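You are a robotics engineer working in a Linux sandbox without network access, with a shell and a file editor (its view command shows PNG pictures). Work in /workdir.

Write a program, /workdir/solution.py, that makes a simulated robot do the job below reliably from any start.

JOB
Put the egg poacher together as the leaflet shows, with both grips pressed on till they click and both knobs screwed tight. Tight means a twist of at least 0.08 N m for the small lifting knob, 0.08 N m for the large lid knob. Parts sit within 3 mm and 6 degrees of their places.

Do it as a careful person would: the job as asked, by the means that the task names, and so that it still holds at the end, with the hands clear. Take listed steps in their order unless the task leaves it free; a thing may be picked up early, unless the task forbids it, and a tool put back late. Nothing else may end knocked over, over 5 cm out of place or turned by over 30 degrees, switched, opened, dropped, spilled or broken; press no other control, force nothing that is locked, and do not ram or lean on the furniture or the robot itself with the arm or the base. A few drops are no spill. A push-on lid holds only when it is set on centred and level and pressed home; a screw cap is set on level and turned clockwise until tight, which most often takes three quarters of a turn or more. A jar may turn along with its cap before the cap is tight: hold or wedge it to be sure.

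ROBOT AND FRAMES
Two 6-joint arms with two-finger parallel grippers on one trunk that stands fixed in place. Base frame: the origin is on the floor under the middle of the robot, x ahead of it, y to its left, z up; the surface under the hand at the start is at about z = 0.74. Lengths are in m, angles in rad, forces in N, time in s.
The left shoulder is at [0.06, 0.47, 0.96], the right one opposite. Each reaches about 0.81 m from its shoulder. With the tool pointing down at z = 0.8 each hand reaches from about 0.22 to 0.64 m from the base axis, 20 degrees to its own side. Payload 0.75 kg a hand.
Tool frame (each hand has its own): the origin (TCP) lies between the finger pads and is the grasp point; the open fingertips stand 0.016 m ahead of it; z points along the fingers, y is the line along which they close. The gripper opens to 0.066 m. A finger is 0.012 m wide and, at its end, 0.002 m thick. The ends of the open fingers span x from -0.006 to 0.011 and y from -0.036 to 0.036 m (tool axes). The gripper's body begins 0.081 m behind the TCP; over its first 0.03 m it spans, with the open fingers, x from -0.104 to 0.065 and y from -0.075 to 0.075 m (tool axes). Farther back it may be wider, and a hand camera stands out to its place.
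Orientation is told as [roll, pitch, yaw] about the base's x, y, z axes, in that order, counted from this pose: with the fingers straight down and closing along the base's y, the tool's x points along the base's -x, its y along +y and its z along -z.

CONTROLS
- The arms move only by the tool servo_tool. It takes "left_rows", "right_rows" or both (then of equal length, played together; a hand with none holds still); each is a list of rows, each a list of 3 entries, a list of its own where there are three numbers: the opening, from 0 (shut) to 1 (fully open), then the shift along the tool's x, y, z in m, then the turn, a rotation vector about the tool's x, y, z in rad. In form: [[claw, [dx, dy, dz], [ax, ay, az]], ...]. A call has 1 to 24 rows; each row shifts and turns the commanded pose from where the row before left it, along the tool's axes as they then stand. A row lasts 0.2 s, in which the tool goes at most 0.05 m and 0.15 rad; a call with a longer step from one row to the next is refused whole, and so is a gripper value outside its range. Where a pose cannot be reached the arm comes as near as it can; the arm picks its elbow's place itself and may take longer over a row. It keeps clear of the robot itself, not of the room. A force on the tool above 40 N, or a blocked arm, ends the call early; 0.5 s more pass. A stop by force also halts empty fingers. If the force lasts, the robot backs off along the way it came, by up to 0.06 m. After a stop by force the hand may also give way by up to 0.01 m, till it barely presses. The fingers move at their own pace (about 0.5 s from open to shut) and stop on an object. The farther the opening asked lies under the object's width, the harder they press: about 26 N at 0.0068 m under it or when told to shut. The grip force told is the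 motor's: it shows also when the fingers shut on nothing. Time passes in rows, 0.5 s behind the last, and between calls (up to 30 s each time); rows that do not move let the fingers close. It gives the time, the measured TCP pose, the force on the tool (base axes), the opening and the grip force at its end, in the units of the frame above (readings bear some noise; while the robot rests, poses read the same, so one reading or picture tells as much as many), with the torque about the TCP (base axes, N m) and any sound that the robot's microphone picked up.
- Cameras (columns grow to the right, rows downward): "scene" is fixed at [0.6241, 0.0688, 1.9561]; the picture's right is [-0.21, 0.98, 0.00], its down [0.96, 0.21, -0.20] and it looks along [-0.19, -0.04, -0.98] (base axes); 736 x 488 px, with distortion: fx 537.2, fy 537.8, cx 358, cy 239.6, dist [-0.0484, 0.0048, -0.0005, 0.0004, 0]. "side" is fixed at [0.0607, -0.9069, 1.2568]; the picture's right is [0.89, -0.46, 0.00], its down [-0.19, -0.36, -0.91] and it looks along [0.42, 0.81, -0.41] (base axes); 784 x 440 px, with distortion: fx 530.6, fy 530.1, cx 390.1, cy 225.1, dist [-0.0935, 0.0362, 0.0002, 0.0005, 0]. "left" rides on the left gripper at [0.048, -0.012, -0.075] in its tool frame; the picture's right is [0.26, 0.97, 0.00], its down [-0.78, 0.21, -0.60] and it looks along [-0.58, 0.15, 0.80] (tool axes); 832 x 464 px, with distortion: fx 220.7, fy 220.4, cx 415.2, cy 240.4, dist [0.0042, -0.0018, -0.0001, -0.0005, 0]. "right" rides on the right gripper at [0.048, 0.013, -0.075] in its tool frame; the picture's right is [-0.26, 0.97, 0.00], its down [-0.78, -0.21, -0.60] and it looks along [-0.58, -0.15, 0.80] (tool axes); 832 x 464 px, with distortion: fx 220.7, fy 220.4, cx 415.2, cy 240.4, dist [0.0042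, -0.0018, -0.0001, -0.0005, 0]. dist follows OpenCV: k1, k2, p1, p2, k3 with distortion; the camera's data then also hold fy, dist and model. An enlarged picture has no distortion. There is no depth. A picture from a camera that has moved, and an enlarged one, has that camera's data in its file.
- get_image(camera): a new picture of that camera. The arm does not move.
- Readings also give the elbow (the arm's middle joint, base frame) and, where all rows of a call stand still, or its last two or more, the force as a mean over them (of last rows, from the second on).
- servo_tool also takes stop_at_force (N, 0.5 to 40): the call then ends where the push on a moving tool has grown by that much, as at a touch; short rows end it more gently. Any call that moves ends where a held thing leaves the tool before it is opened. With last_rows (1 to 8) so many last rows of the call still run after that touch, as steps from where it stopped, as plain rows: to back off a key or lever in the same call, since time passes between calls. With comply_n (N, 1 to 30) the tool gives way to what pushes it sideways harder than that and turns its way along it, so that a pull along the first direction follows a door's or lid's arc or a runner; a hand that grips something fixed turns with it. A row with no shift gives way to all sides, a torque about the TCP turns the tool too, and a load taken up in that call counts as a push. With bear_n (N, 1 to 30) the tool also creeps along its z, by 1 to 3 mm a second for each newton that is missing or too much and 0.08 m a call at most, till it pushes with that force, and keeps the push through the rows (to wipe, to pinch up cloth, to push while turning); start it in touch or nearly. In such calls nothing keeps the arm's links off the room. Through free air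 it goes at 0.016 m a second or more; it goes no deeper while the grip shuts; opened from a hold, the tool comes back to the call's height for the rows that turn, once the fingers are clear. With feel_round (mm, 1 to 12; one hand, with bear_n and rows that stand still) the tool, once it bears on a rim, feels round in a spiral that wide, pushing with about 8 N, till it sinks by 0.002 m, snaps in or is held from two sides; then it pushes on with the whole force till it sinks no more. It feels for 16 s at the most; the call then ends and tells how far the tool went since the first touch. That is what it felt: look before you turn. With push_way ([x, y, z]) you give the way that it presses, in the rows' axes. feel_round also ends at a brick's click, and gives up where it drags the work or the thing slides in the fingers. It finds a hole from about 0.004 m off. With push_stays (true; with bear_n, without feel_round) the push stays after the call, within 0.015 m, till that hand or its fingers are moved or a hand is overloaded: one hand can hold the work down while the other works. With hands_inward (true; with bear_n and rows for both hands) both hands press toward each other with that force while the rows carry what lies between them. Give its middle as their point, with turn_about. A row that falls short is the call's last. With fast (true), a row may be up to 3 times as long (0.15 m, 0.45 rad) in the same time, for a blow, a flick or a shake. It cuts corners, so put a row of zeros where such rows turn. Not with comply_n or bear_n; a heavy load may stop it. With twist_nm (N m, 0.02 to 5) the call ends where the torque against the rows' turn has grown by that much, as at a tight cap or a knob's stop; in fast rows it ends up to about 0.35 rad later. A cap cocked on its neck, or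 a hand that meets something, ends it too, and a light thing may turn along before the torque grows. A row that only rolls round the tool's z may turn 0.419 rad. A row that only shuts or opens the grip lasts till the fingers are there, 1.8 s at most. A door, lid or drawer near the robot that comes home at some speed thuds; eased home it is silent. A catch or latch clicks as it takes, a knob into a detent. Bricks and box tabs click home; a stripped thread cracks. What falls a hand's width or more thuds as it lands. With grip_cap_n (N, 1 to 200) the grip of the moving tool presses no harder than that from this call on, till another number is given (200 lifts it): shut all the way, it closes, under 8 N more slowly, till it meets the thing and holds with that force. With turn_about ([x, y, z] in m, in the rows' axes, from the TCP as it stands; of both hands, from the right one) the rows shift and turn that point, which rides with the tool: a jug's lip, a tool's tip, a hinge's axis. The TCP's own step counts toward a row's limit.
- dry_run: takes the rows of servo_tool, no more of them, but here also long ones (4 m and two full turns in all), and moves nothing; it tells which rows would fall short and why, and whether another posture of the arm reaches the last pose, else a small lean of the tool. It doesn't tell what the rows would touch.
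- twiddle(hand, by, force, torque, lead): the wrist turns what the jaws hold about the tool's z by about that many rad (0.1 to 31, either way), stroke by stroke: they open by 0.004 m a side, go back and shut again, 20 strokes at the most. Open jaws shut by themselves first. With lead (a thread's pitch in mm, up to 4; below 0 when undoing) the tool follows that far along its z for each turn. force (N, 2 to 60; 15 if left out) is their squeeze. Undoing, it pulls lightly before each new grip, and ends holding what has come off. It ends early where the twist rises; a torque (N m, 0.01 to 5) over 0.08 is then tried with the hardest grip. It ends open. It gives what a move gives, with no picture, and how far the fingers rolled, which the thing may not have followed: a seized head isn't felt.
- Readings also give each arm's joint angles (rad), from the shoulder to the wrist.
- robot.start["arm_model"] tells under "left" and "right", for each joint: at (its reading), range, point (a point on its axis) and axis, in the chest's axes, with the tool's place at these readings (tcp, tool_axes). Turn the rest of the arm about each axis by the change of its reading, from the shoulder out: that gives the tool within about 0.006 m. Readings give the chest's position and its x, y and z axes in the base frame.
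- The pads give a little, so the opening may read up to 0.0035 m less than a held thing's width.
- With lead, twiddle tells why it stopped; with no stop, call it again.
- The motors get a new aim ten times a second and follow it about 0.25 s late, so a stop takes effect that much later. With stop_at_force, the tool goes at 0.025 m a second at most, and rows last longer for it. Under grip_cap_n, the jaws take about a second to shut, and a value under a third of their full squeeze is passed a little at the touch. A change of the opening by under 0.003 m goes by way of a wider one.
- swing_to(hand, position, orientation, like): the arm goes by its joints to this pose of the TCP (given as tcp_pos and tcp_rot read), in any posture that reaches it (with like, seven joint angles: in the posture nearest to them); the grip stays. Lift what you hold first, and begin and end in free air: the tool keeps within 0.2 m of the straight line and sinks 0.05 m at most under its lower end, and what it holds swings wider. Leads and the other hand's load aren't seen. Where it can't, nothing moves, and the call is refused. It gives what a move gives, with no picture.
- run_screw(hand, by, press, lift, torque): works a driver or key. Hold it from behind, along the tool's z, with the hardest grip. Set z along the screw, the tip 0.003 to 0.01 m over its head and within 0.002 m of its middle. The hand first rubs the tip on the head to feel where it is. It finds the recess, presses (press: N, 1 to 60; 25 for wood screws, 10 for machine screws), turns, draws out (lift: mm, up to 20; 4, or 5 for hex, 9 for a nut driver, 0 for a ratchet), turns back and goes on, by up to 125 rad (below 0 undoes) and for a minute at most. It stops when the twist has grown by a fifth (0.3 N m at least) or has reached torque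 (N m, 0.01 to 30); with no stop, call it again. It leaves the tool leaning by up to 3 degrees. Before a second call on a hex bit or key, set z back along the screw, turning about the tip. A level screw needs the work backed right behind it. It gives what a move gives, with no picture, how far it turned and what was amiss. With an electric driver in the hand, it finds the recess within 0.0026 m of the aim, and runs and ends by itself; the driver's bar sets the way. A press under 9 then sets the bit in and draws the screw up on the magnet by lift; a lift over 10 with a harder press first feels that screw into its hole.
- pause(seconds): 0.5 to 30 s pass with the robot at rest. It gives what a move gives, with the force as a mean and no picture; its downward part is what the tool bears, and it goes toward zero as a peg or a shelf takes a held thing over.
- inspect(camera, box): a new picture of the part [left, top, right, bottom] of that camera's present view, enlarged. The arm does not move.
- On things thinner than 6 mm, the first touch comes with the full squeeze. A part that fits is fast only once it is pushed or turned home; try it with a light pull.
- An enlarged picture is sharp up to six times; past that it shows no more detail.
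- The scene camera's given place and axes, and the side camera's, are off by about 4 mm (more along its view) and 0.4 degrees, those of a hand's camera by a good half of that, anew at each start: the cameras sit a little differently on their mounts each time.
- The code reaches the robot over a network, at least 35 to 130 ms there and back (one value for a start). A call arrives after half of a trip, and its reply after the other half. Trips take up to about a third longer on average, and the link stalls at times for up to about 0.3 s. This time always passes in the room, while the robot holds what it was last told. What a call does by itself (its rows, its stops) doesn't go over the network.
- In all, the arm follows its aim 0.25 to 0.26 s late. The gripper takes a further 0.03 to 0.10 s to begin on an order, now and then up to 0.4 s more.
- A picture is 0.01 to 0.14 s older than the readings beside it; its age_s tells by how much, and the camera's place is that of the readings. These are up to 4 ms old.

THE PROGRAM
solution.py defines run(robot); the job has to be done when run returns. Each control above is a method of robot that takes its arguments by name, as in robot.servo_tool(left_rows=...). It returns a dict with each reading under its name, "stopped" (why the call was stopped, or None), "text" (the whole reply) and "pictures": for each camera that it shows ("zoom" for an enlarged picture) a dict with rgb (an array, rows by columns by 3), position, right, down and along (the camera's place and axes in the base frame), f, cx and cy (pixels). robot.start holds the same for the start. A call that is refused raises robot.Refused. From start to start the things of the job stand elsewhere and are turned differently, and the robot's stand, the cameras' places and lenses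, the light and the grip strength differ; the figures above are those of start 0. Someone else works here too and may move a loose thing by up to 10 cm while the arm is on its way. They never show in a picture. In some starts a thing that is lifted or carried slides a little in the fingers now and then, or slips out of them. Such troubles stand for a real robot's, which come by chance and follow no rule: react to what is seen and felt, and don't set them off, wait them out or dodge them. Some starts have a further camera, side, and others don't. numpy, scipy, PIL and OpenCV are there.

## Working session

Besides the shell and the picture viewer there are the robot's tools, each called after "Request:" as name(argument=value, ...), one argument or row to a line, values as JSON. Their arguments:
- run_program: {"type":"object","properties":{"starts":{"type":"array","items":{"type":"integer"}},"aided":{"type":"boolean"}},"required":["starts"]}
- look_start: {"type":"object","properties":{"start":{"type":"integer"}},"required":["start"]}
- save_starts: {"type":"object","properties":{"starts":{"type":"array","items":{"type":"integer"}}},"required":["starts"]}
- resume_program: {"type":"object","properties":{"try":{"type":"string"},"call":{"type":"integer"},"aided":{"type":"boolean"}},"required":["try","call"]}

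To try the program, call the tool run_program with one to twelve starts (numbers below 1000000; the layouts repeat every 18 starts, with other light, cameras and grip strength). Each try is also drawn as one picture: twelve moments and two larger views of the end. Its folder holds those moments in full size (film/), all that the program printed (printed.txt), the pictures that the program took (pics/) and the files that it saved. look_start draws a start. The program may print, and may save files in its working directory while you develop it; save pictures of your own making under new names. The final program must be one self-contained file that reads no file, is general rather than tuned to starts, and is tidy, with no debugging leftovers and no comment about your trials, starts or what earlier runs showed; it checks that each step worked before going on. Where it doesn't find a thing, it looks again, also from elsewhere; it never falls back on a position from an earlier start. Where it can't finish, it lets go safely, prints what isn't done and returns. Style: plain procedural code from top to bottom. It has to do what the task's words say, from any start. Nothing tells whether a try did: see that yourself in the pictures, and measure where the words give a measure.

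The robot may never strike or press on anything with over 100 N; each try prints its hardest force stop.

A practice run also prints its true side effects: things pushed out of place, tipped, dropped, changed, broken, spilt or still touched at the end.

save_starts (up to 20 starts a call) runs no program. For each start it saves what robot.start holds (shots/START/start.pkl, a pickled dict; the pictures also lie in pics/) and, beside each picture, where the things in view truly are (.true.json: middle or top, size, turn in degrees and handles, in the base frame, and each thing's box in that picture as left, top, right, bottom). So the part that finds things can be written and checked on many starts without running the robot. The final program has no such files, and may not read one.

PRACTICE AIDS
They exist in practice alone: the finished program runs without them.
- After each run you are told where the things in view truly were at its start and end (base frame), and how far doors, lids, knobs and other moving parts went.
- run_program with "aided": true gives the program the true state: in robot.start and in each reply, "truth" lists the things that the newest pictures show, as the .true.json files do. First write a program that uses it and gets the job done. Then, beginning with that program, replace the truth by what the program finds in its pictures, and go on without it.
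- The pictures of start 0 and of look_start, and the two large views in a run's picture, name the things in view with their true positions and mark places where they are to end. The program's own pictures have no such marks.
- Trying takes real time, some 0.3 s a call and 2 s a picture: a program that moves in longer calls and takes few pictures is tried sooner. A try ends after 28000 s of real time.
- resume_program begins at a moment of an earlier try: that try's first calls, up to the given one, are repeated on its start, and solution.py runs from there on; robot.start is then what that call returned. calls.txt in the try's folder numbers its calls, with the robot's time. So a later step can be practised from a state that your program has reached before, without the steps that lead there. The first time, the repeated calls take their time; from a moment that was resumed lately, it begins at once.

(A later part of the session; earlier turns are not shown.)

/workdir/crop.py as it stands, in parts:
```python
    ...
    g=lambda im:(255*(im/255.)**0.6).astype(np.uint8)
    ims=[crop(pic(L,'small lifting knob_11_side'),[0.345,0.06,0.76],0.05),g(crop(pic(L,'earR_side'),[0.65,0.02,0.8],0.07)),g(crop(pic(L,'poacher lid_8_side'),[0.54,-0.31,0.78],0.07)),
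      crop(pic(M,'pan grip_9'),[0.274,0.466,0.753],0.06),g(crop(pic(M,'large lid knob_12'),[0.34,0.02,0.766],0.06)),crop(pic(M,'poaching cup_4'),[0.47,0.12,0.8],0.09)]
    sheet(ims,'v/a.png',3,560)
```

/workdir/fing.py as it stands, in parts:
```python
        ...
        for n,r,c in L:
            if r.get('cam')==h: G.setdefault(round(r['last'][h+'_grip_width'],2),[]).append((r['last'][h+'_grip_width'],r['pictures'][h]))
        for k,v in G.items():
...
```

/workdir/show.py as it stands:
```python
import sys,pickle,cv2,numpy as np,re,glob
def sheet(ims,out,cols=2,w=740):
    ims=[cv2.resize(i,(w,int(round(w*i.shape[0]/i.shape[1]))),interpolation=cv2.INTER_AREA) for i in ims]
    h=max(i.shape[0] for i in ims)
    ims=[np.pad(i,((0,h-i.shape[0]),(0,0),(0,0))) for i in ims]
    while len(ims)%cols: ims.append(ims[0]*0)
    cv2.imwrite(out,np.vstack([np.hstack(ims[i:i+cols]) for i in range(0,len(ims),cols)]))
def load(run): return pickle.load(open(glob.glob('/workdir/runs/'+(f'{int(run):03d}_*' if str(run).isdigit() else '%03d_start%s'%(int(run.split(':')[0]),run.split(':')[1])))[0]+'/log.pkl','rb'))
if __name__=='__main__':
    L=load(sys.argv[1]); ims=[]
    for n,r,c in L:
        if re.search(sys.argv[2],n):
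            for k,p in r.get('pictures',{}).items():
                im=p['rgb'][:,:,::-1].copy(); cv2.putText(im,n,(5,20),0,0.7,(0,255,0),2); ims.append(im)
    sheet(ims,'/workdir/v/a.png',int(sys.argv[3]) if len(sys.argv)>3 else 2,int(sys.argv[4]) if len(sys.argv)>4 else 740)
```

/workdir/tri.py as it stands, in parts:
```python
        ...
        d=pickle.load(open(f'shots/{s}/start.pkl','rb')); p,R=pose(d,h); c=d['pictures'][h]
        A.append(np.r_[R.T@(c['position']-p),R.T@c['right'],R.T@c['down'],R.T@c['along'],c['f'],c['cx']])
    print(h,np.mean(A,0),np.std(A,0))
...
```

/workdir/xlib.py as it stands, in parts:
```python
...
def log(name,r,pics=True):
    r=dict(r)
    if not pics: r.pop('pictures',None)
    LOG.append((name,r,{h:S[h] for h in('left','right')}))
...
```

View /workdir/v/a.png

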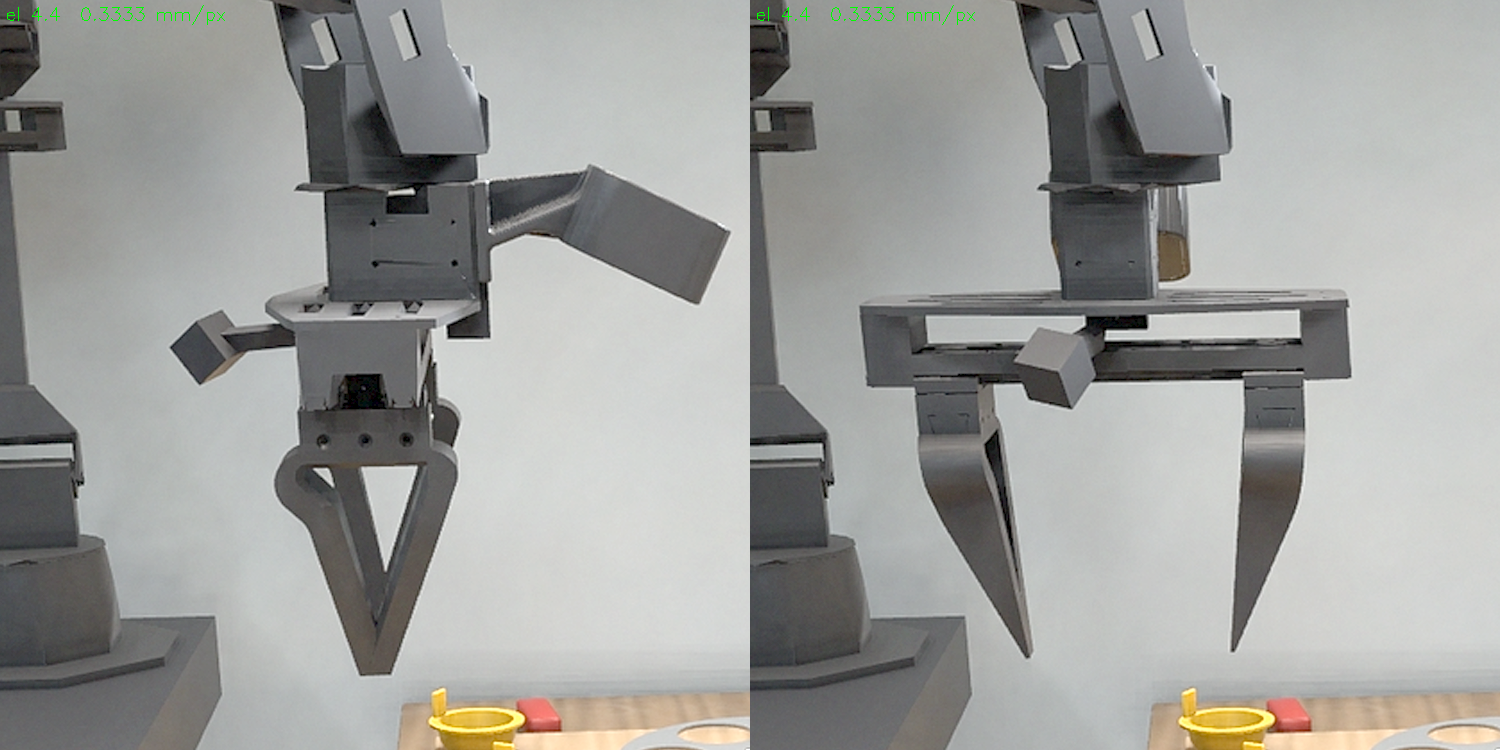

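```bash
cd /workdir; cat > src/a_base.py <<'E'
"""Puts the egg poacher together: grips, cup plate, lifting knob, six cups, lid, lid knob.

The parts are found by fitting their outlines to pictures. One Kalman filter holds the poses of the parts and
cameras and the errors of both arms, so that every picture from a hand also tells where that hand truly is.
"""
import itertools

import cv2
import numpy as np
from scipy.spatial.transform import Rotation

cv2.setNumThreads(1)

MM = 0.001
DEG = np.pi / 180
UP = np.array([0.0, 0.0, 1.0])
HANDS = ("left", "right")
SIDE = {"left": 1, "right": -1}
OTHER = {"left": "right", "right": "left"}
TABLE_Z = 0.740
BOARD_Z = 0.752


# ---------------------------------------------------------------- poses

def turn(vector):
    return cv2.Rodrigues(np.asarray(vector, float))[0]


def turn_z(angle):
    return turn([0, 0, angle])


def turn_vector(matrix):
    return Rotation.from_matrix(matrix).as_rotvec()


def frame(place=(0, 0, 0), axes=np.eye(3)):
    pose = np.eye(4)
    pose[:3, :3], pose[:3, 3] = axes, place
    return pose


def inverse(pose):
    return frame(-pose[:3, :3].T @ pose[:3, 3], pose[:3, :3].T)


def carry(pose, points):
    return np.asarray(points) @ pose[:3, :3].T + pose[:3, 3]


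def nudged(pose, change):
    """The pose shifted by change[:3] and turned about its own origin by change[3:]."""
    return frame(pose[:3, 3] + change[:3], turn(change[3:]) @ pose[:3, :3])


def shifted(pose, shift):
    return frame(pose[:3, 3] + shift, pose[:3, :3])


def gap(pose, goal):
    """The change that nudges pose to goal."""
    return np.r_[goal[:3, 3] - pose[:3, 3], turn_vector(goal[:3, :3] @ pose[:3, :3].T)]


def lever(offset):
    """Maps a small change at one point of a body to the same change at a point that lies offset away."""
    matrix = np.eye(6)
    matrix[:3, 3:] = [[0, offset[2], -offset[1]], [-offset[2], 0, offset[0]], [offset[1], -offset[0], 0]]
    return matrix


def length(vectors):
    return np.linalg.norm(vectors, axis=-1)


def unit(vectors):
    return vectors / np.maximum(length(vectors), 1e-12)[..., None]


def wrapped(angle, period=2 * np.pi):
    return (angle + period / 2) % period - period / 2


def heading(pose):
    return np.arctan2(pose[1, 0] - pose[0, 1], pose[0, 0] + pose[1, 1])


def tilt(pose):
    return np.arccos(np.clip(pose[2, 2], -1, 1))


def level(pose):
    return frame(pose[:3, 3], turn_z(heading(pose)))


E
cat > src/b_shapes.py <<'E'
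# ---------------------------------------------------------------- shapes (given in mm)

def lathe(profile, sharp=(), at=(0, 0), holes=()):
    """A turned surface. The profile (radius, height) runs up the outside; sharp lists corners that show as lines."""
    points = np.array(profile, float) * MM
    steps = np.diff(points, axis=0)
    return {"points": points, "normals": unit(np.c_[steps[:, 1], -steps[:, 0]]), "sharp": sharp,
            "at": np.array([*at, 0.0]) * MM, "holes": holes}


BLOCK_SIGNS = np.array(list(itertools.product((-1, 1), repeat=3)))
BLOCK_FACES = [np.flatnonzero(BLOCK_SIGNS[:, axis] == sign) for axis in range(3) for sign in (-1, 1)]
BLOCK_EDGES = [(*np.intersect1d(BLOCK_FACES[a], BLOCK_FACES[b]), a, b)
               for a, b in itertools.combinations(range(6), 2) if a // 2 != b // 2]


def block(corners, rounding=0.0, tracked=True):
    """A solid with six faces, swollen by the rounding; its corners come in the order of BLOCK_SIGNS."""
    corners = np.array(corners, float) * MM
    middles = np.array([corners[face].mean(0) for face in BLOCK_FACES])
    normals = unit(np.array([np.cross(corners[f[3]] - corners[f[0]], corners[f[2]] - corners[f[1]])
                             for f in BLOCK_FACES]))
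    normals *= np.sign(np.sum(normals * (middles - corners.mean(0)), 1))[:, None]
    return {"corners": corners, "normals": normals, "offsets": np.sum(normals * middles, 1),
            "rounding": rounding * MM, "tracked": tracked}


def box(middle, size, rounding=0.0, tracked=True):
    return block(np.array(middle) + BLOCK_SIGNS * (np.array(size) / 2 - rounding), rounding, tracked)


def shape(lathes=(), blocks=(), tint=None):
    points = [part["at"] + [r, 0, z] for part in lathes for r, z in part["points"]]
    points += [corner for part in blocks for corner in part["corners"]]
    middle = UP * (np.max(points, 0) + np.min(points, 0)) / 2
    return {"lathes": lathes, "blocks": blocks, "tint": tint, "middle": middle,
            "radius": length(np.array(points) - middle).max() + 3 * MM}


def fingers(width):
    """The shape of a hand's fingers in its tool frame."""
    blocks = [box((0, 0, -75), (44, 160, 24), tracked=False)]
    for side in (-1, 1):
        half = width / MM / 2
        blocks += [block((np.array(FINGER_BLADE) + [0, half, 0]) * [1, side, 1]),
                   box((18, side * (half + 16), -42), (24, 26, 26), 3, tracked=False),
                   box((-3, side * (half + 17), -48), (54, 26, 36), 3, tracked=False)]
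    return shape(blocks=blocks)


FINGER_BLADE = [(-24, 4.5, -28), (-4.5, 0, 17), (-24, 21, -28), (-4.5, 1, 17),
                (20, 4.5, -28), (5, 0, 17), (20, 21, -28), (5, 1, 17)]
HOLE_RING = 77.0
HOLE_RADIUS = 29.0
HOLES = [(HOLE_RING * np.cos(a), HOLE_RING * np.sin(a)) for a in np.radians(range(30, 360, 60))]
TANG_X = 149.0
EAR_Z = 47.0
TAB_X = 30.0
SHAPES = {
    "board": shape(blocks=[box((0, 0, 6), (900, 350, 12), 2.5)]),
    "pan": shape([lathe([(0, 0), (108, 0), (112, 4), (112, 44), (120, 46), (120, 61), (124, 62), (124, 64),
                         (118, 64), (117, 48), (109, 48), (109, 7), (105, 3), (0, 3)], sharp=(7, 8, 10))],
                 [part for side in (-1, 1) for part in (box((side * 140, 0, EAR_Z - 1.5), (46, 54, 3), 0.6),
                                                        box((side * TANG_X, 0, EAR_Z + 5), (5, 40, 14), 0.8))]),
    "plate": shape([lathe([(0, 0), (115.5, 0), (115.5, 2), (9, 2), (9, 13), (8, 14), (3, 14), (3, 24), (2, 25),
                           (0, 25)], sharp=(2,), holes=HOLES)]
                   + [lathe([(HOLE_RADIUS + 0.1, 2), (HOLE_RADIUS, 2), (HOLE_RADIUS, 0), (HOLE_RADIUS + 0.1, 0)],
                            sharp=(1,), at=at) for at in HOLES]),
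    "lid": shape([lathe([(113, 0), (116, 0), (116, 8), (124, 8), (124, 10), (117, 12), (117, 22), (114, 22),
                         (113, 0), (116, 0)], sharp=(4, 6, 7)),
                  lathe([(0, 47), (11, 47), (11, 58), (10, 59), (3, 59), (3, 69), (2, 70), (0, 70)])]),
    "cup": shape([lathe([(0, 0), (14, 0), (21, 6), (26, 17), (28, 28), (33.5, 28), (33.5, 30), (26.3, 30), (24, 17),
                         (19, 7), (13, 2), (0, 2)], sharp=(6, 7))],
                 [box((TAB_X, 0, 38.5), (3, 18, 19), 1)], "yellow"),
    "grip": shape(blocks=[box((0, 0, 11), (26, 70, 22), 3)], tint="red"),
    "small knob": shape([lathe([(0, 0), (9, 0), (9, 7), (12.6, 11), (12.6, 23), (10, 26), (0, 26)], sharp=(5,))],
                        tint="red"),
    "large knob": shape([lathe([(0, 0), (11, 0), (11, 7), (19.4, 12), (19.4, 25), (17, 28), (0, 28)], sharp=(5,))]),
}


def spread(start, end, spacing):
    count = int(np.clip(length(end - start) / spacing, 1, 40))
    return start + (np.arange(count)[:, None] + 0.5) / count * (end - start)


def lathe_lines(part, eye, spacing):
    """Yields points, directions and outward normals of the lines that show from the eye, and which are outline."""
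    points, normals, eye = part["points"], part["normals"], eye - part["at"]
    for index in range(1, len(points) - 1):
        (radius, height), before, after = points[index], normals[index - 1], normals[index]
        if before[0] * after[1] - before[1] * after[0] <= 0:
            continue
        angles = np.linspace(0, 2 * np.pi, int(np.clip(2 * np.pi * radius / spacing, 6, 240)), endpoint=False)
        out = np.c_[np.cos(angles), np.sin(angles), 0 * angles]
        faces = [n[0] * (out @ eye - radius) + n[1] * (eye[2] - height) > 0 for n in (before, after)]
        outline = faces[0] != faces[1]
        shown = faces[0] | faces[1] if index in part["sharp"] else outline
        out, mean = out[shown], unit(before + after)
        yield (part["at"] + radius * out + height * UP, out[:, [1, 0, 2]] * [-1, 1, 0], mean[0] * out + mean[1] * UP,
               outline[shown])
    for start, end, normal in zip(points, points[1:], normals):
        if normal[0] < 0.1 or length(end - start) < 3 * MM:
            continue
        cosine = (start[0] + normal[1] * (start[1] - eye[2]) / normal[0]) / max(length(eye[:2]), 1e-9)
        for sign in (-1, 1) if abs(cosine) < 0.95 else ():
            angle = np.arctan2(eye[1], eye[0]) + sign * np.arccos(cosine)
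            out = np.array([np.cos(angle), np.sin(angle), 0])
            low, high = start[0] * out + start[1] * UP, end[0] * out + end[1] * UP
            yield part["at"] + spread(low, high, spacing), unit(high - low), normal[0] * out + normal[1] * UP, True


def block_lines(part, eye, spacing):
    faces = part["normals"] @ eye > part["offsets"] + part["rounding"]
    for first, second, a, b in BLOCK_EDGES if part["tracked"] else ():
        if faces[a] != faces[b]:
            start, end = part["corners"][first], part["corners"][second]
            out = unit(np.cross(end - start, start - eye))
            out *= np.sign(out @ (part["normals"][a] + part["normals"][b]))
            yield spread(start, end, spacing) + part["rounding"] * out, unit(end - start), out, True


def shape_lines(form, eye, spacing):
    pieces = [piece for part in form["lathes"] for piece in lathe_lines(part, eye, spacing)]
    pieces += [piece for part in form["blocks"] for piece in block_lines(part, eye, spacing / 2)]
    points, ways, outs = (np.concatenate([np.broadcast_to(p[k], p[0].shape) for p in pieces]) for k in range(3))
    return points, ways, outs, np.concatenate([np.broadcast_to(p[3], len(p[0])) for p in pieces])


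def lathe_hides(part, eye, rays):
    eye = eye - part["at"]
    (r0, z0), (r1, z1) = part["points"][:-1].T, part["points"][1:].T
    flat = z0 == z1
    slope = (r1 - r0) / np.where(flat, 1, z1 - z0)
    base, rise = r0 + slope * (eye[2] - z0), slope * rays[:, 2:]
    a = np.sum(rays[:, :2] ** 2, 1)[:, None] - rise ** 2
    b = (rays[:, :2] @ eye[:2])[:, None] - base * rise
    with np.errstate(invalid="ignore", divide="ignore"):
        root = np.sqrt(b * b - a * (eye[:2] @ eye[:2] - base ** 2))
        part_way = np.stack([(-b - root) / a, (-b + root) / a])
        heights = eye[2] + part_way * rays[:, 2:]
        walls = (part_way > 0) & (part_way < 1) & ((heights - z0) * (heights - z1) < 0)
        part_way = (z0[flat] - eye[2]) / rays[:, 2:]
        spots = eye[:2] + part_way[..., None] * rays[:, None, :2]
        floors = (part_way > 0) & (part_way < 1) & ((length(spots) - r0[flat]) * (length(spots) - r1[flat]) < 0)
        for hole in part["holes"]:
            floors &= length(spots - np.array(hole) * MM) > HOLE_RADIUS * MM
    return walls.any((0, 2)) | floors.any(1)


def block_hides(part, eye, rays, margin):
    room = part["offsets"] + 0.6 * part["rounding"] + margin - part["normals"] @ eye
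    pace = rays @ part["normals"].T
    part_way = room / np.where(pace == 0, 1e-12, pace)
    return np.where(pace < 0, part_way, 0).max(1).clip(0) < np.where(pace >= 0, part_way, 1).min(1).clip(max=1)


def shape_hides(form, eye, points, margin=0.0):
    """Which points the shape hides from the eye; all in the shape's frame."""
    rays = points - eye
    nearest = np.clip(rays @ (form["middle"] - eye) / np.sum(rays ** 2, 1), 0, 1)
    hidden = length(eye + nearest[:, None] * rays - form["middle"]) < form["radius"]
    if hidden.any():
        rays = rays[hidden]
        hidden[hidden] = np.any([lathe_hides(part, eye, rays) for part in form["lathes"]]
                                + [block_hides(part, eye, rays, margin) for part in form["blocks"]], axis=0)
    return hidden


E
cat > src/c_arm.py <<'E'
# ---------------------------------------------------------------- the arms' geometry

FULL_OPENING = 0.066
TOOL_DOWN = np.diag([-1.0, 1.0, -1.0])
SHOULDER = {hand: np.array([0.06, 0.47 * SIDE[hand], 0.96]) for hand in HANDS}
UPPER_ARM = np.array([0.0596, 0.0, 0.3])
FOREARM = 0.3
WRIST_TO_TCP = 0.1997
JOINT_AXES = np.eye(3)[[2, 1, 1, 2, 1, 2]]
JOINT_LINKS = np.array([0 * UP, UPPER_ARM, FOREARM * UP, 0 * UP, 0 * UP, WRIST_TO_TCP * UP])
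JOINT_SIGNS = {"left": np.array([-1, 1, 1, -1, 1, -1]), "right": np.ones(6)}
JOINT_LOW = np.array([-3.054, -1.815, 0.035, -3.054, -1.833, -3.054])
JOINT_HIGH = np.array([3.054, 1.222, 3.107, 3.054, 2.199, 3.054])


def read_pose(reading, hand):
    axes = Rotation.from_euler("xyz", reading[hand + "_tcp_rot"]).as_matrix() @ TOOL_DOWN
    return frame(reading[hand + "_tcp_pos"], axes)


def read_joints(reading, hand):
    return np.delete(reading[hand + "_joint angles"], 2) * JOINT_SIGNS[hand]


def arm_chain(hand, joints):
    """A point on each joint's axis, the axes, and the tool's pose."""
    place, axes, points, ways = SHOULDER[hand], np.eye(3), [], []
    for angle, axis, link in zip(joints, JOINT_AXES, JOINT_LINKS):
        points.append(place)
        ways.append(axes @ axis)
        axes = axes @ turn(angle * axis)
        place = place + axes @ link
    return np.array(points), np.array(ways), frame(place, axes)


def arm_jacobian(hand, joints):
    points, ways, tool = arm_chain(hand, joints)
    return np.c_[np.cross(ways, tool[:3, 3] - points), ways].T


E
cat > src/d_filter.py <<'E'
# ---------------------------------------------------------------- what is believed about the world

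CUPS = [f"cup {n}" for n in range(1, 7)]
GRIPS = ["grip 1", "grip 2"]
THINGS = ["board", "pan", "plate", "lid", "small knob", "large knob"] + GRIPS + CUPS
KIND = {name: name.rstrip(" 123456") for name in THINGS}

# An arm's errors, six numbers each: its joints' offsets, their sag, and a rest that changes with the posture.
OFFSET_SPREAD = np.array([1.0, 1.5, 1.5, 3.0, 3.0, 3.0]) * DEG
SAG_SPREAD = np.array([0.01, 1.5, 1.5, 1.5, 1.5, 0.5]) * DEG
REST_SPREAD = np.array([0.2, 0.2, 0.3, 0.5, 0.5, 0.5]) * DEG

SIZES = {**{name: 6 for name in THINGS + ["base", "scene", "left camera", "right camera"]}, "left": 18, "right": 18}
SLOT = {name: slice(end - size, end) for (name, size), end in zip(SIZES.items(), np.cumsum(list(SIZES.values())))}
COUNT = sum(SIZES.values())

belief = {}


def start_belief(start):
    belief.update(value={}, holder={}, cov=np.zeros((COUNT, COUNT)), reading=start, joints={})
    believe("base", np.eye(4), [1 * MM, 1 * MM, 6 * MM] + [0.1 * DEG] * 3)
    believe("scene", camera_pose(start["pictures"]["scene"]), [5 * MM, 5 * MM, 12 * MM] + [0.5 * DEG] * 3)
    for hand in HANDS:
        mount = inverse(read_pose(start, hand)) @ camera_pose(start["pictures"][hand])
        believe(hand + " camera", mount, [2.5 * MM] * 3 + [0.3 * DEG] * 3, hand)
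        believe(hand, np.zeros(18), np.r_[OFFSET_SPREAD, SAG_SPREAD, REST_SPREAD])
        belief["joints"][hand] = read_joints(start, hand)


def believe(name, value, spread, holder=None):
    """Starts afresh on one entry. The pose of a thing with a holder counts in that hand's tool frame."""
    belief["value"][name], belief["holder"][name] = value, holder
    belief["cov"][SLOT[name]] = 0
    belief["cov"][:, SLOT[name]] = 0
    doubt(name, spread)


def doubt(name, spread):
    belief["cov"][SLOT[name], SLOT[name]] += np.diag(np.square(spread))


def known(names=THINGS):
    return [name for name in names if name in belief["value"]]


def take_reading(reading):
    """Takes new joint readings; the farther an arm has gone, the less is known of the rest of its error."""
    belief["reading"] = reading
    for hand in HANDS:
        joints = read_joints(reading, hand)
        keep = np.exp(-max(length(joints - belief["joints"][hand]) - 0.002, 0) / 1.0)
        rest = slice(SLOT[hand].stop - 6, SLOT[hand].stop)
        belief["joints"][hand] = joints
        belief["value"][hand] = belief["value"][hand] * np.repeat([1, 1, keep], 6)
        belief["cov"][rest] *= keep
        belief["cov"][:, rest] *= keep
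        belief["cov"][rest, rest] += np.diag(REST_SPREAD ** 2) * (1 - keep ** 2)


def joint_loads(hand, joints):
    """How hard the arm's weight turns each joint, as a share of the most that it can."""
    points, ways, tool = arm_chain(hand, joints)
    masses = [(1, 0.8, (points[1] + 2 * points[2]) / 3), (2, 0.75, (points[2] + points[3]) / 2),
              (5, 0.6, carry(tool, [-0.015, 0, -0.1]))]
    torques = [sum(mass * np.cross(at - point, -UP) @ way for last, mass, at in masses if last >= joint)
               for joint, (point, way) in enumerate(zip(points, ways))]
    return np.array(torques) / [1, 0.85, 0.35, 0.06, 0.06, 0.009]


def locate_tool(hand):
    joints = belief["joints"][hand]
    mix = np.c_[np.eye(6), np.diag(joint_loads(hand, joints)), np.eye(6)]
    bent = joints + mix @ belief["value"][hand]
    base = belief["value"]["base"]
    pose = base @ arm_chain(hand, bent)[2] @ inverse(arm_chain(hand, joints)[2]) @ read_pose(belief["reading"], hand)
    slope = np.zeros((6, COUNT))
    slope[:, SLOT[hand]] = arm_jacobian(hand, bent) @ mix
    slope[:, SLOT["base"]] = lever(pose[:3, 3] - base[:3, 3])
    return pose, slope


def locate(name):
    """The pose of a hand, camera or thing in the world, and how it changes with the filter's numbers."""
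    if name in HANDS:
        return locate_tool(name)
    pose, slope, axes = belief["value"][name], np.zeros((6, COUNT)), np.eye(3)
    if belief["holder"][name]:
        tool, slope = locate_tool(belief["holder"][name])
        pose, axes = tool @ pose, tool[:3, :3]
        slope = lever(pose[:3, 3] - tool[:3, 3]) @ slope
    slope[:, SLOT[name]] = np.kron(np.eye(2), axes)
    return pose, slope


def pose_of(name):
    return locate(name)[0]


def place_of(name):
    return pose_of(name)[:3, 3]


def changed(values, change):
    return {name: value + change[SLOT[name]] if name in HANDS else nudged(value, change[SLOT[name]])
            for name, value in values.items()}


def filter_gain(slope, weight):
    """The gain for measurements of slope @ state whose inverse covariance is weight."""
    spread = belief["cov"] @ slope.T
    return np.linalg.solve((np.eye(len(slope)) + weight @ slope @ spread).T, spread.T).T


def filter_narrow(gain, slope, weight):
    cov = belief["cov"] - gain @ weight @ slope @ belief["cov"]
    belief["cov"] = (cov + cov.T) / 2


def filter_update(slope, misses, spread):
    weight = np.diag(1 / np.square(spread))
    gain = filter_gain(slope, weight)
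    belief["value"] = changed(belief["value"], gain @ weight @ misses)
    filter_narrow(gain, slope, weight)


E
cat > src/e_vision.py <<'E'
# ---------------------------------------------------------------- fitting outlines to pictures

WAYS = 8


def camera_pose(picture):
    axes = Rotation.from_matrix(np.c_[picture["right"], picture["down"], picture["along"]]).as_matrix()
    return frame(picture["position"], axes)


def make_shot(camera, picture):
    image = cv2.GaussianBlur(np.float32(picture["rgb"]), (0, 0), 0.8)
    red, green, blue = np.moveaxis(image + 2, 2, 0)
    tints = {"yellow": np.clip((0.50 - blue / green) / 0.12, 0, 1) * np.clip((green / red - 0.45) / 0.1, 0, 1),
             "red": np.clip((0.66 - green / red) / 0.12, 0, 1) * np.clip((blue / green - 0.62) / 0.12, 0, 1)}
    return {"camera": camera if camera == "scene" else camera + " camera", "image": image, "tints": tints,
            "focal": np.array([picture["f"], picture.get("fy", picture["f"])]),
            "centre": np.array([picture["cx"], picture["cy"]]), "dist": np.array(picture.get("dist", np.zeros(5))),
            "size": np.array(image.shape[1::-1])}


def project(shot, points):
    """Pixels of points in the camera's frame."""
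    x, y = np.clip(points[..., :2] / np.maximum(points[..., 2:], 1e-4), -2.5, 2.5).T
    k1, k2, p1, p2, k3 = shot["dist"]
    r2 = np.minimum(x * x + y * y, 1.2 * np.sum((shot["size"] / 2 / shot["focal"]) ** 2))
    scale = 1 + r2 * (k1 + r2 * (k2 + r2 * k3))
    bent = [x * scale + 2 * p1 * x * y + p2 * (r2 + 2 * x * x), y * scale + 2 * p2 * x * y + p1 * (r2 + 2 * y * y)]
    return np.array(bent).T * shot["focal"] + shot["centre"]


def inside(shot, pixels, border=4):
    return np.all((pixels >= border) & (pixels < shot["size"] - border), -1)


def sample(image, pixels):
    pixels = np.float32(pixels)
    return cv2.remap(image, pixels[..., 0], pixels[..., 1], cv2.INTER_LINEAR, borderMode=cv2.BORDER_REPLICATE)


def scenery():
    """Pose, its slope and shape of all that can show in a picture."""
    forms = {name: SHAPES[KIND[name]] for name in known()}
    forms.update({hand: fingers(belief["reading"][hand + "_grip_width"]) for hand in HANDS})
    return {name: (*locate(name), form) for name, form in forms.items()}


def arm_balls(hand, joints, tool):
    """Middles and radii of balls that enclose an arm and its hand, all but the fingers."""
    points = arm_chain(hand, joints)[0]
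    links = np.r_[np.linspace(points[1], points[2], 7), np.linspace(points[2], points[3], 7)]
    body = [(0, y, -0.075) for y in (-0.06, -0.03, 0, 0.03, 0.06)] + [(0.045, 0, -0.075)]
    body += [(x, 0, -0.11) for x in (-0.085, -0.045, 0)] + [(0, 0, -0.15)]
    return np.r_[links, carry(tool, body)], np.repeat([0.055, 0.034, 0.045], [14, 9, 1])


def hidden_by_arms(shot, scene, eye, points):
    hidden = np.zeros(len(points), bool)
    rays = points - eye
    for hand in HANDS:
        middles, radii = arm_balls(hand, belief["joints"][hand], scene[hand][0])
        if shot["camera"] == hand + " camera":
            middles, radii = middles[:14], radii[:14]
        nearest = np.clip(rays @ (middles - eye).T / np.sum(rays ** 2, 1)[:, None], 0, 1)
        hidden |= np.any(length(eye + nearest[..., None] * rays[:, None] - middles) < radii, 1)
    return hidden


def visible_lines(shot, names):
    """For each name, the points of its lines that should show in the picture, in its own frame."""
    scene, camera = scenery(), pose_of(shot["camera"])
    eye, lines = camera[:3, 3], {}
    for name in names:
        pose, _, form = scene[name]
        own_eye = carry(inverse(pose), eye)
        middle = carry(inverse(camera) @ pose, form["middle"])
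        spacing = 6 * max(middle[2], 0.07) / shot["focal"][0]
        points, ways, outs, outline = shape_lines(form, own_eye, spacing)
        seen = carry(inverse(camera) @ pose, points)
        keep = np.flatnonzero((seen[:, 2] > 0.02) & inside(shot, project(shot, seen)))
        keep = keep[~shape_hides(form, own_eye, points[keep] + 0.4 * MM * outs[keep])]
        for other, (other_pose, _, other_form) in scene.items():
            if other != name and len(keep):
                spots = carry(inverse(other_pose) @ pose, points[keep] + 1.5 * MM * unit(own_eye - points[keep]))
                keep = keep[~shape_hides(other_form, carry(inverse(other_pose), eye), spots,
                                         1.2 * MM if other in HANDS else -1.5 * MM)]
        keep = keep[~hidden_by_arms(shot, scene, eye, carry(pose, points[keep]))]
        if len(keep) >= 6:
            lines[name] = {"points": points[keep], "ways": ways[keep], "outs": outs[keep], "outline": outline[keep],
                           "tint": form["tint"], "share": len(keep) / len(points)}
    return lines


def draw_lines(shot, lines):
    """Adds to the lines their pixels and normals as now believed, and how the pixels move with the thing."""
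    camera, camera_slope = locate(shot["camera"])
    for name, line in lines.items():
        pose, slope = locate(name)
        view = inverse(camera) @ pose
        seen = carry(view, line["points"])
        pixels = project(shot, seen)
        flow = np.stack([(project(shot, seen + 1e-5 * axis) - pixels) / 1e-5 for axis in camera[:3, :3]], 2)
        along, out = (np.einsum("nij,nj->ni", flow, line[key] @ pose[:3, :3].T) for key in ("ways", "outs"))
        normals = unit(along[:, ::-1] * [1, -1])
        normals *= np.where(np.sum(normals * out, 1) < 0, -1, 1)[:, None]
        arms = line["points"] @ pose[:3, :3].T
        line.update(pixels=pixels, normals=normals, flow=np.dstack([flow, np.cross(arms[:, None], flow)]),
                    slope=slope - lever(pose[:3, 3] - camera[:3, 3]) @ camera_slope,
                    scale=shot["focal"][0] / np.maximum(seen[:, 2], 0.02))


def edge_maps(shot):
    """For each of WAYS directions, how clearly each pixel lies on an edge that faces that way (0 to 255)."""
    if "edges" not in shot:
        image = shot["image"]
        soft = cv2.GaussianBlur(image, (0, 0), 2.5)
        light = soft.mean(2, keepdims=True) + 20
        dx, dy = (cv2.Sobel(image - 0.7 * soft, -1, *order, scale=1 / 8) / light for order in ((1, 0), (0, 1)))
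        xx, xy, yy = np.sum(dx * dx, 2), np.sum(dx * dy, 2), np.sum(dy * dy, 2)
        total = xx + yy + 1e-9
        strength = 255 * total / (total + 0.04 ** 2)
        shot["edges"] = [np.uint8(strength * np.clip((float(np.cos(a)) * (xx - yy) + float(np.sin(a)) * 2 * xy)
                                                     / total * 2.2 - 1.1, 0, 1))
                         for a in np.arange(WAYS) * 2 * np.pi / WAYS]
    return shot["edges"]


def near_edge_maps(shot, reach):
    size = 2 * int(reach) + 1
    return np.array([cv2.blur(cv2.dilate(edges, np.ones((size, size), np.uint8)), (size, size))
                     for edges in edge_maps(shot)])


def line_scores(shot, maps, pixels, normals, tint, outline, reach):
    """How well each point of each trial placing (trials by points by 2) lies on an edge of the right kind."""
    def index(spots):
        spots = np.clip(np.rint(spots), 0, shot["size"] - 1).astype(np.int32)
        return spots[..., 1], spots[..., 0]

    ways = np.rint(np.arctan2(normals[..., 1], normals[..., 0]) * WAYS / np.pi).astype(int) % WAYS
    scores = maps[(ways, *index(pixels))] / np.float32(255)
    if tint:
        step = (reach + 1) * normals
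        fall = shot["tints"][tint][index(pixels - step)] - shot["tints"][tint][index(pixels + step)]
        scores = scores + fall * outline
    return scores * inside(shot, pixels, 1)


def search_lines(shot, lines):
    """Tries many changes of the belief, as far as it is in doubt, and returns the one that fits the picture best."""
    random = np.random.default_rng(0)
    most = max(360 // len(lines), 40)
    picks = {name: random.permutation(len(line["pixels"]))[:most] for name, line in lines.items()}
    values, vectors = np.linalg.eigh(belief["cov"])
    root = vectors * np.sqrt(values.clip(0))
    flows = {name: line["flow"][picks[name]] @ (line["slope"] @ root) for name, line in lines.items()}
    across = np.concatenate([np.einsum("ni,nij->nj", lines[name]["normals"][picks[name]], flows[name])
                             for name in lines])
    shapes, sizes, modes = np.linalg.svd(across, full_matrices=False)
    sizes = sizes * np.percentile(np.abs(shapes), 92, axis=0)
    modes, sizes = modes[sizes > 0.8][:10], sizes[sizes > 0.8][:10]
    if not len(modes):
        return np.zeros(COUNT)
    flows = {name: np.float32(flow @ modes.T) for name, flow in flows.items()}
    trials = np.r_[np.zeros((1, len(modes))), 1.2 * random.standard_normal((1500, len(modes)))]
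    reach = np.clip(sizes.max() / 2, 2, 16)
    for _ in range(int(np.log(reach) / np.log(1.6)) + 3):
        maps = near_edge_maps(shot, reach)
        scores = sum(line_scores(shot, maps, np.float32(line["pixels"][picks[name]])
                                 + np.moveaxis(flows[name] @ np.float32(trials.T), 2, 0),
                                 np.float32(line["normals"][picks[name]]), line["tint"],
                                 line["outline"][picks[name]], reach).sum(1) for name, line in lines.items())
        best = trials[np.argsort(0.004 * np.sum(trials ** 2, 1) - scores / len(across))[:40]]
        steps = np.minimum(reach / sizes / np.sqrt(len(modes)) * 1.5, 0.6)
        trials = np.r_[best, np.repeat(best, 14, 0) + steps * random.standard_normal((560, len(modes)))]
        reach = max(reach / 1.6, 1)
    return root @ modes.T @ best[0]


def find_edges(shot, line, reach):
    """Looks across each point of a line for the edge; gives how far out it lies (pixels) and how clear it is."""
    steps = np.arange(-reach - 1.5, reach + 1.6, 0.5)
    spots = line["pixels"][:, None] + steps[:, None] * line["normals"][:, None]
    along = line["normals"][:, None, ::-1] * [1.5, -1.5]
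    before, middle, after = (sample(shot["image"], spots + k * along) for k in (-1, 0, 1))
    colours = (before + middle + after) / 3
    light = colours.mean((1, 2))[:, None] + 20
    change = length(colours[:, 2:] - colours[:, :-2]) / light
    sideways = length(after - before)[:, 2:-2] / 3 / light
    low, peak, high = change[:, :-2], change[:, 1:-1], change[:, 2:]
    clear = peak ** 2 / (peak ** 2 + 0.04 ** 2) * (peak >= low) * (peak > high) * (sideways < 0.6 * peak)
    pick = np.argmax(clear * peak ** 0.3 * np.exp(-0.7 * (steps[2:-2] / reach) ** 2), 1)
    low, peak, high, clear = (values[np.arange(len(pick)), pick] for values in (low, peak, high, clear))
    return steps[pick + 2] + 0.25 * np.clip((high - low) / np.maximum(2 * peak - low - high, 1e-9), -1, 1), clear


def line_equations(shot, line, reach):
    """The normal equations for a small change of the thing's pose that lays its lines on the picture's edges."""
    misses, clear = find_edges(shot, line, reach)
    noise = np.hypot(0.45, 0.15 * MM * line["scale"])
    weights = clear * inside(shot, line["pixels"]) / (1 + (misses / np.maximum(2 * noise, reach / 2.5)) ** 2) ** 2
    line["fit"] = np.mean((clear > 0.3) & (np.abs(misses) < 2.5 * noise))
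    line["misses"], line["weights"] = misses, weights
    weights = weights / noise ** 2 / (2 + weights.sum() / 40)
    rows = np.einsum("ni,nij->nj", line["normals"], line["flow"])
    return rows.T @ (weights[:, None] * rows), rows.T @ (weights * misses)


def observe(shot, names, least=0.3):
    """Fits the named things to a picture and updates the belief with those that fit.

    Returns for each thing in view the share of its lines that lie on edges.
    """
    prior = belief["value"]
    lines = visible_lines(shot, names)
    if not lines:
        return {}
    draw_lines(shot, lines)
    change = search_lines(shot, lines)
    belief["value"] = changed(prior, change)
    for count, reach in enumerate((5, 4, 3, 3, 2.5, 2.5, 2.5)):
        if count in (0, 3):
            lines = visible_lines(shot, names)
        draw_lines(shot, lines)
        equations = {name: line_equations(shot, line, reach) for name, line in lines.items()}
        used = [name for name, line in lines.items() if count < 3 or line["fit"] >= least]
        if not used:
            belief["value"] = prior
            break
        slope = np.concatenate([lines[name]["slope"] for name in used])
        weight = np.zeros((len(slope), len(slope)))
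        for k, name in enumerate(used):
            weight[6 * k:6 * k + 6, 6 * k:6 * k + 6] = equations[name][0]
        gain = filter_gain(slope, weight)
        change = gain @ (np.concatenate([equations[name][1] for name in used]) + weight @ slope @ change)
        belief["value"] = changed(prior, change)
    else:
        filter_narrow(gain, slope, weight)
    shot["lines"] = lines
    return {name: line["fit"] for name, line in lines.items()}


E
cat > dev.py <<'E'
import glob,os
os.environ['OMP_NUM_THREADS']='1'; os.environ['OPENBLAS_NUM_THREADS']='1'
for _f in sorted(glob.glob('/workdir/src/*.py')): exec(compile(open(_f).read(),_f,'exec'))
from show import sheet,load
import pickle,time,sys
np.set_printoptions(precision=2,suppress=True,linewidth=200)
TK={'poaching pan':'pan','cup plate':'plate','poaching cup':'cup','poacher lid':'lid','pan grip':'grip','small lifting knob':'small knob','large lid knob':'large knob','long beech board':'board'}
def named(truth):
    out={}
    for t in truth:
        n=[n for n in THINGS if KIND[n]==TK[t['name']] and n not in out][0]; out[n]=t
    return out
def overlay(shot,lines=None,k=2,gamma=0.7,label=''):
    lines=lines or shot.get('lines',{})
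    im=cv2.resize(np.uint8(255*(shot['image'][:,:,::-1]/255).clip(0,1)**gamma),None,fx=k,fy=k,interpolation=cv2.INTER_CUBIC)
    for n,l in lines.items():
        for p,w in zip(l['pixels'],l.get('weights',np.ones(len(l['pixels'])))):
            cv2.circle(im,tuple(np.int32(((p+0.5)*k-0.5)*16)),20,(0,255,0) if w>0.25 else (255,0,255),-1,cv2.LINE_AA,4)
    cv2.putText(im,label,(5,30),0,1,(0,255,255),2)
    return im
E
cat > t1.py <<'E'
from dev import *
L=load(sys.argv[1]); st=L[0][1]; start_belief(st)
for n,t in named(st['truth']).items():
    if n=='board': continue
    R=turn_z(t['yaw']*DEG)@turn([0,np.pi/2*(t['tilt']==90),0]); loose=0<t['tilt']<80
    believe(n,frame(np.array(t['centre'])-R@UP*t['size'][2]/2,R),[1*MM,1*MM,(3 if loose else 0.3)*MM]+[(5 if loose else 0.1)*DEG]*2+[1*DEG])
ims=[]
for n,r,c in L[1:]:
    if 'cam' not in r: take_reading(r); continue
    if r['cam']=='side': continue
    t=time.time(); shot=make_shot(r['cam'],list(r['pictures'].values())[0])
    fit=observe(shot,known()+([r['cam']] if r['cam'] in HANDS else []))
    if n in sys.argv[2:]:
        ims.append(overlay(shot,label=n))
        print(n,'%.1fs'%(time.time()-t),{k:round(float(v),2) for k,v in fit.items()})
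    if n==sys.argv[-1]: break
sheet(ims,'v/a.png',2,950)
E
python3 t1.py 4:6 'poaching pan_0' 'cup plate_1' 'poacher lid_8' 'small lifting knob_11' left0 left4
```

```text
poaching pan_0 0.2s {'pan': 0.76, 'lid': 0.75, 'large knob': 1.0, 'cup 2': 0.37, 'cup 3': 0.71, 'cup 4': 0.74, 'cup 5': 0.76}
cup plate_1 0.1s {'pan': 0.73, 'plate': 0.64}
poacher lid_8 0.1s {'pan': 0.69, 'lid': 0.73, 'cup 4': 0.41, 'cup 5': 0.48}
small lifting knob_11 0.1s {'pan': 0.6, 'small knob': 0.74, 'large knob': 0.67, 'cup 3': 0.28}
left0 0.3s {'pan': 0.6, 'plate': 0.61, 'large knob': 0.58, 'cup 3': 0.77, 'cup 4': 0.66, 'cup 5': 0.73, 'left': 0.56}
left4 0.3s {'pan': 0.78, 'plate': 0.71, 'cup 1': 0.31, 'cup 2': 0.56, 'cup 3': 0.53, 'left': 0.55}
```

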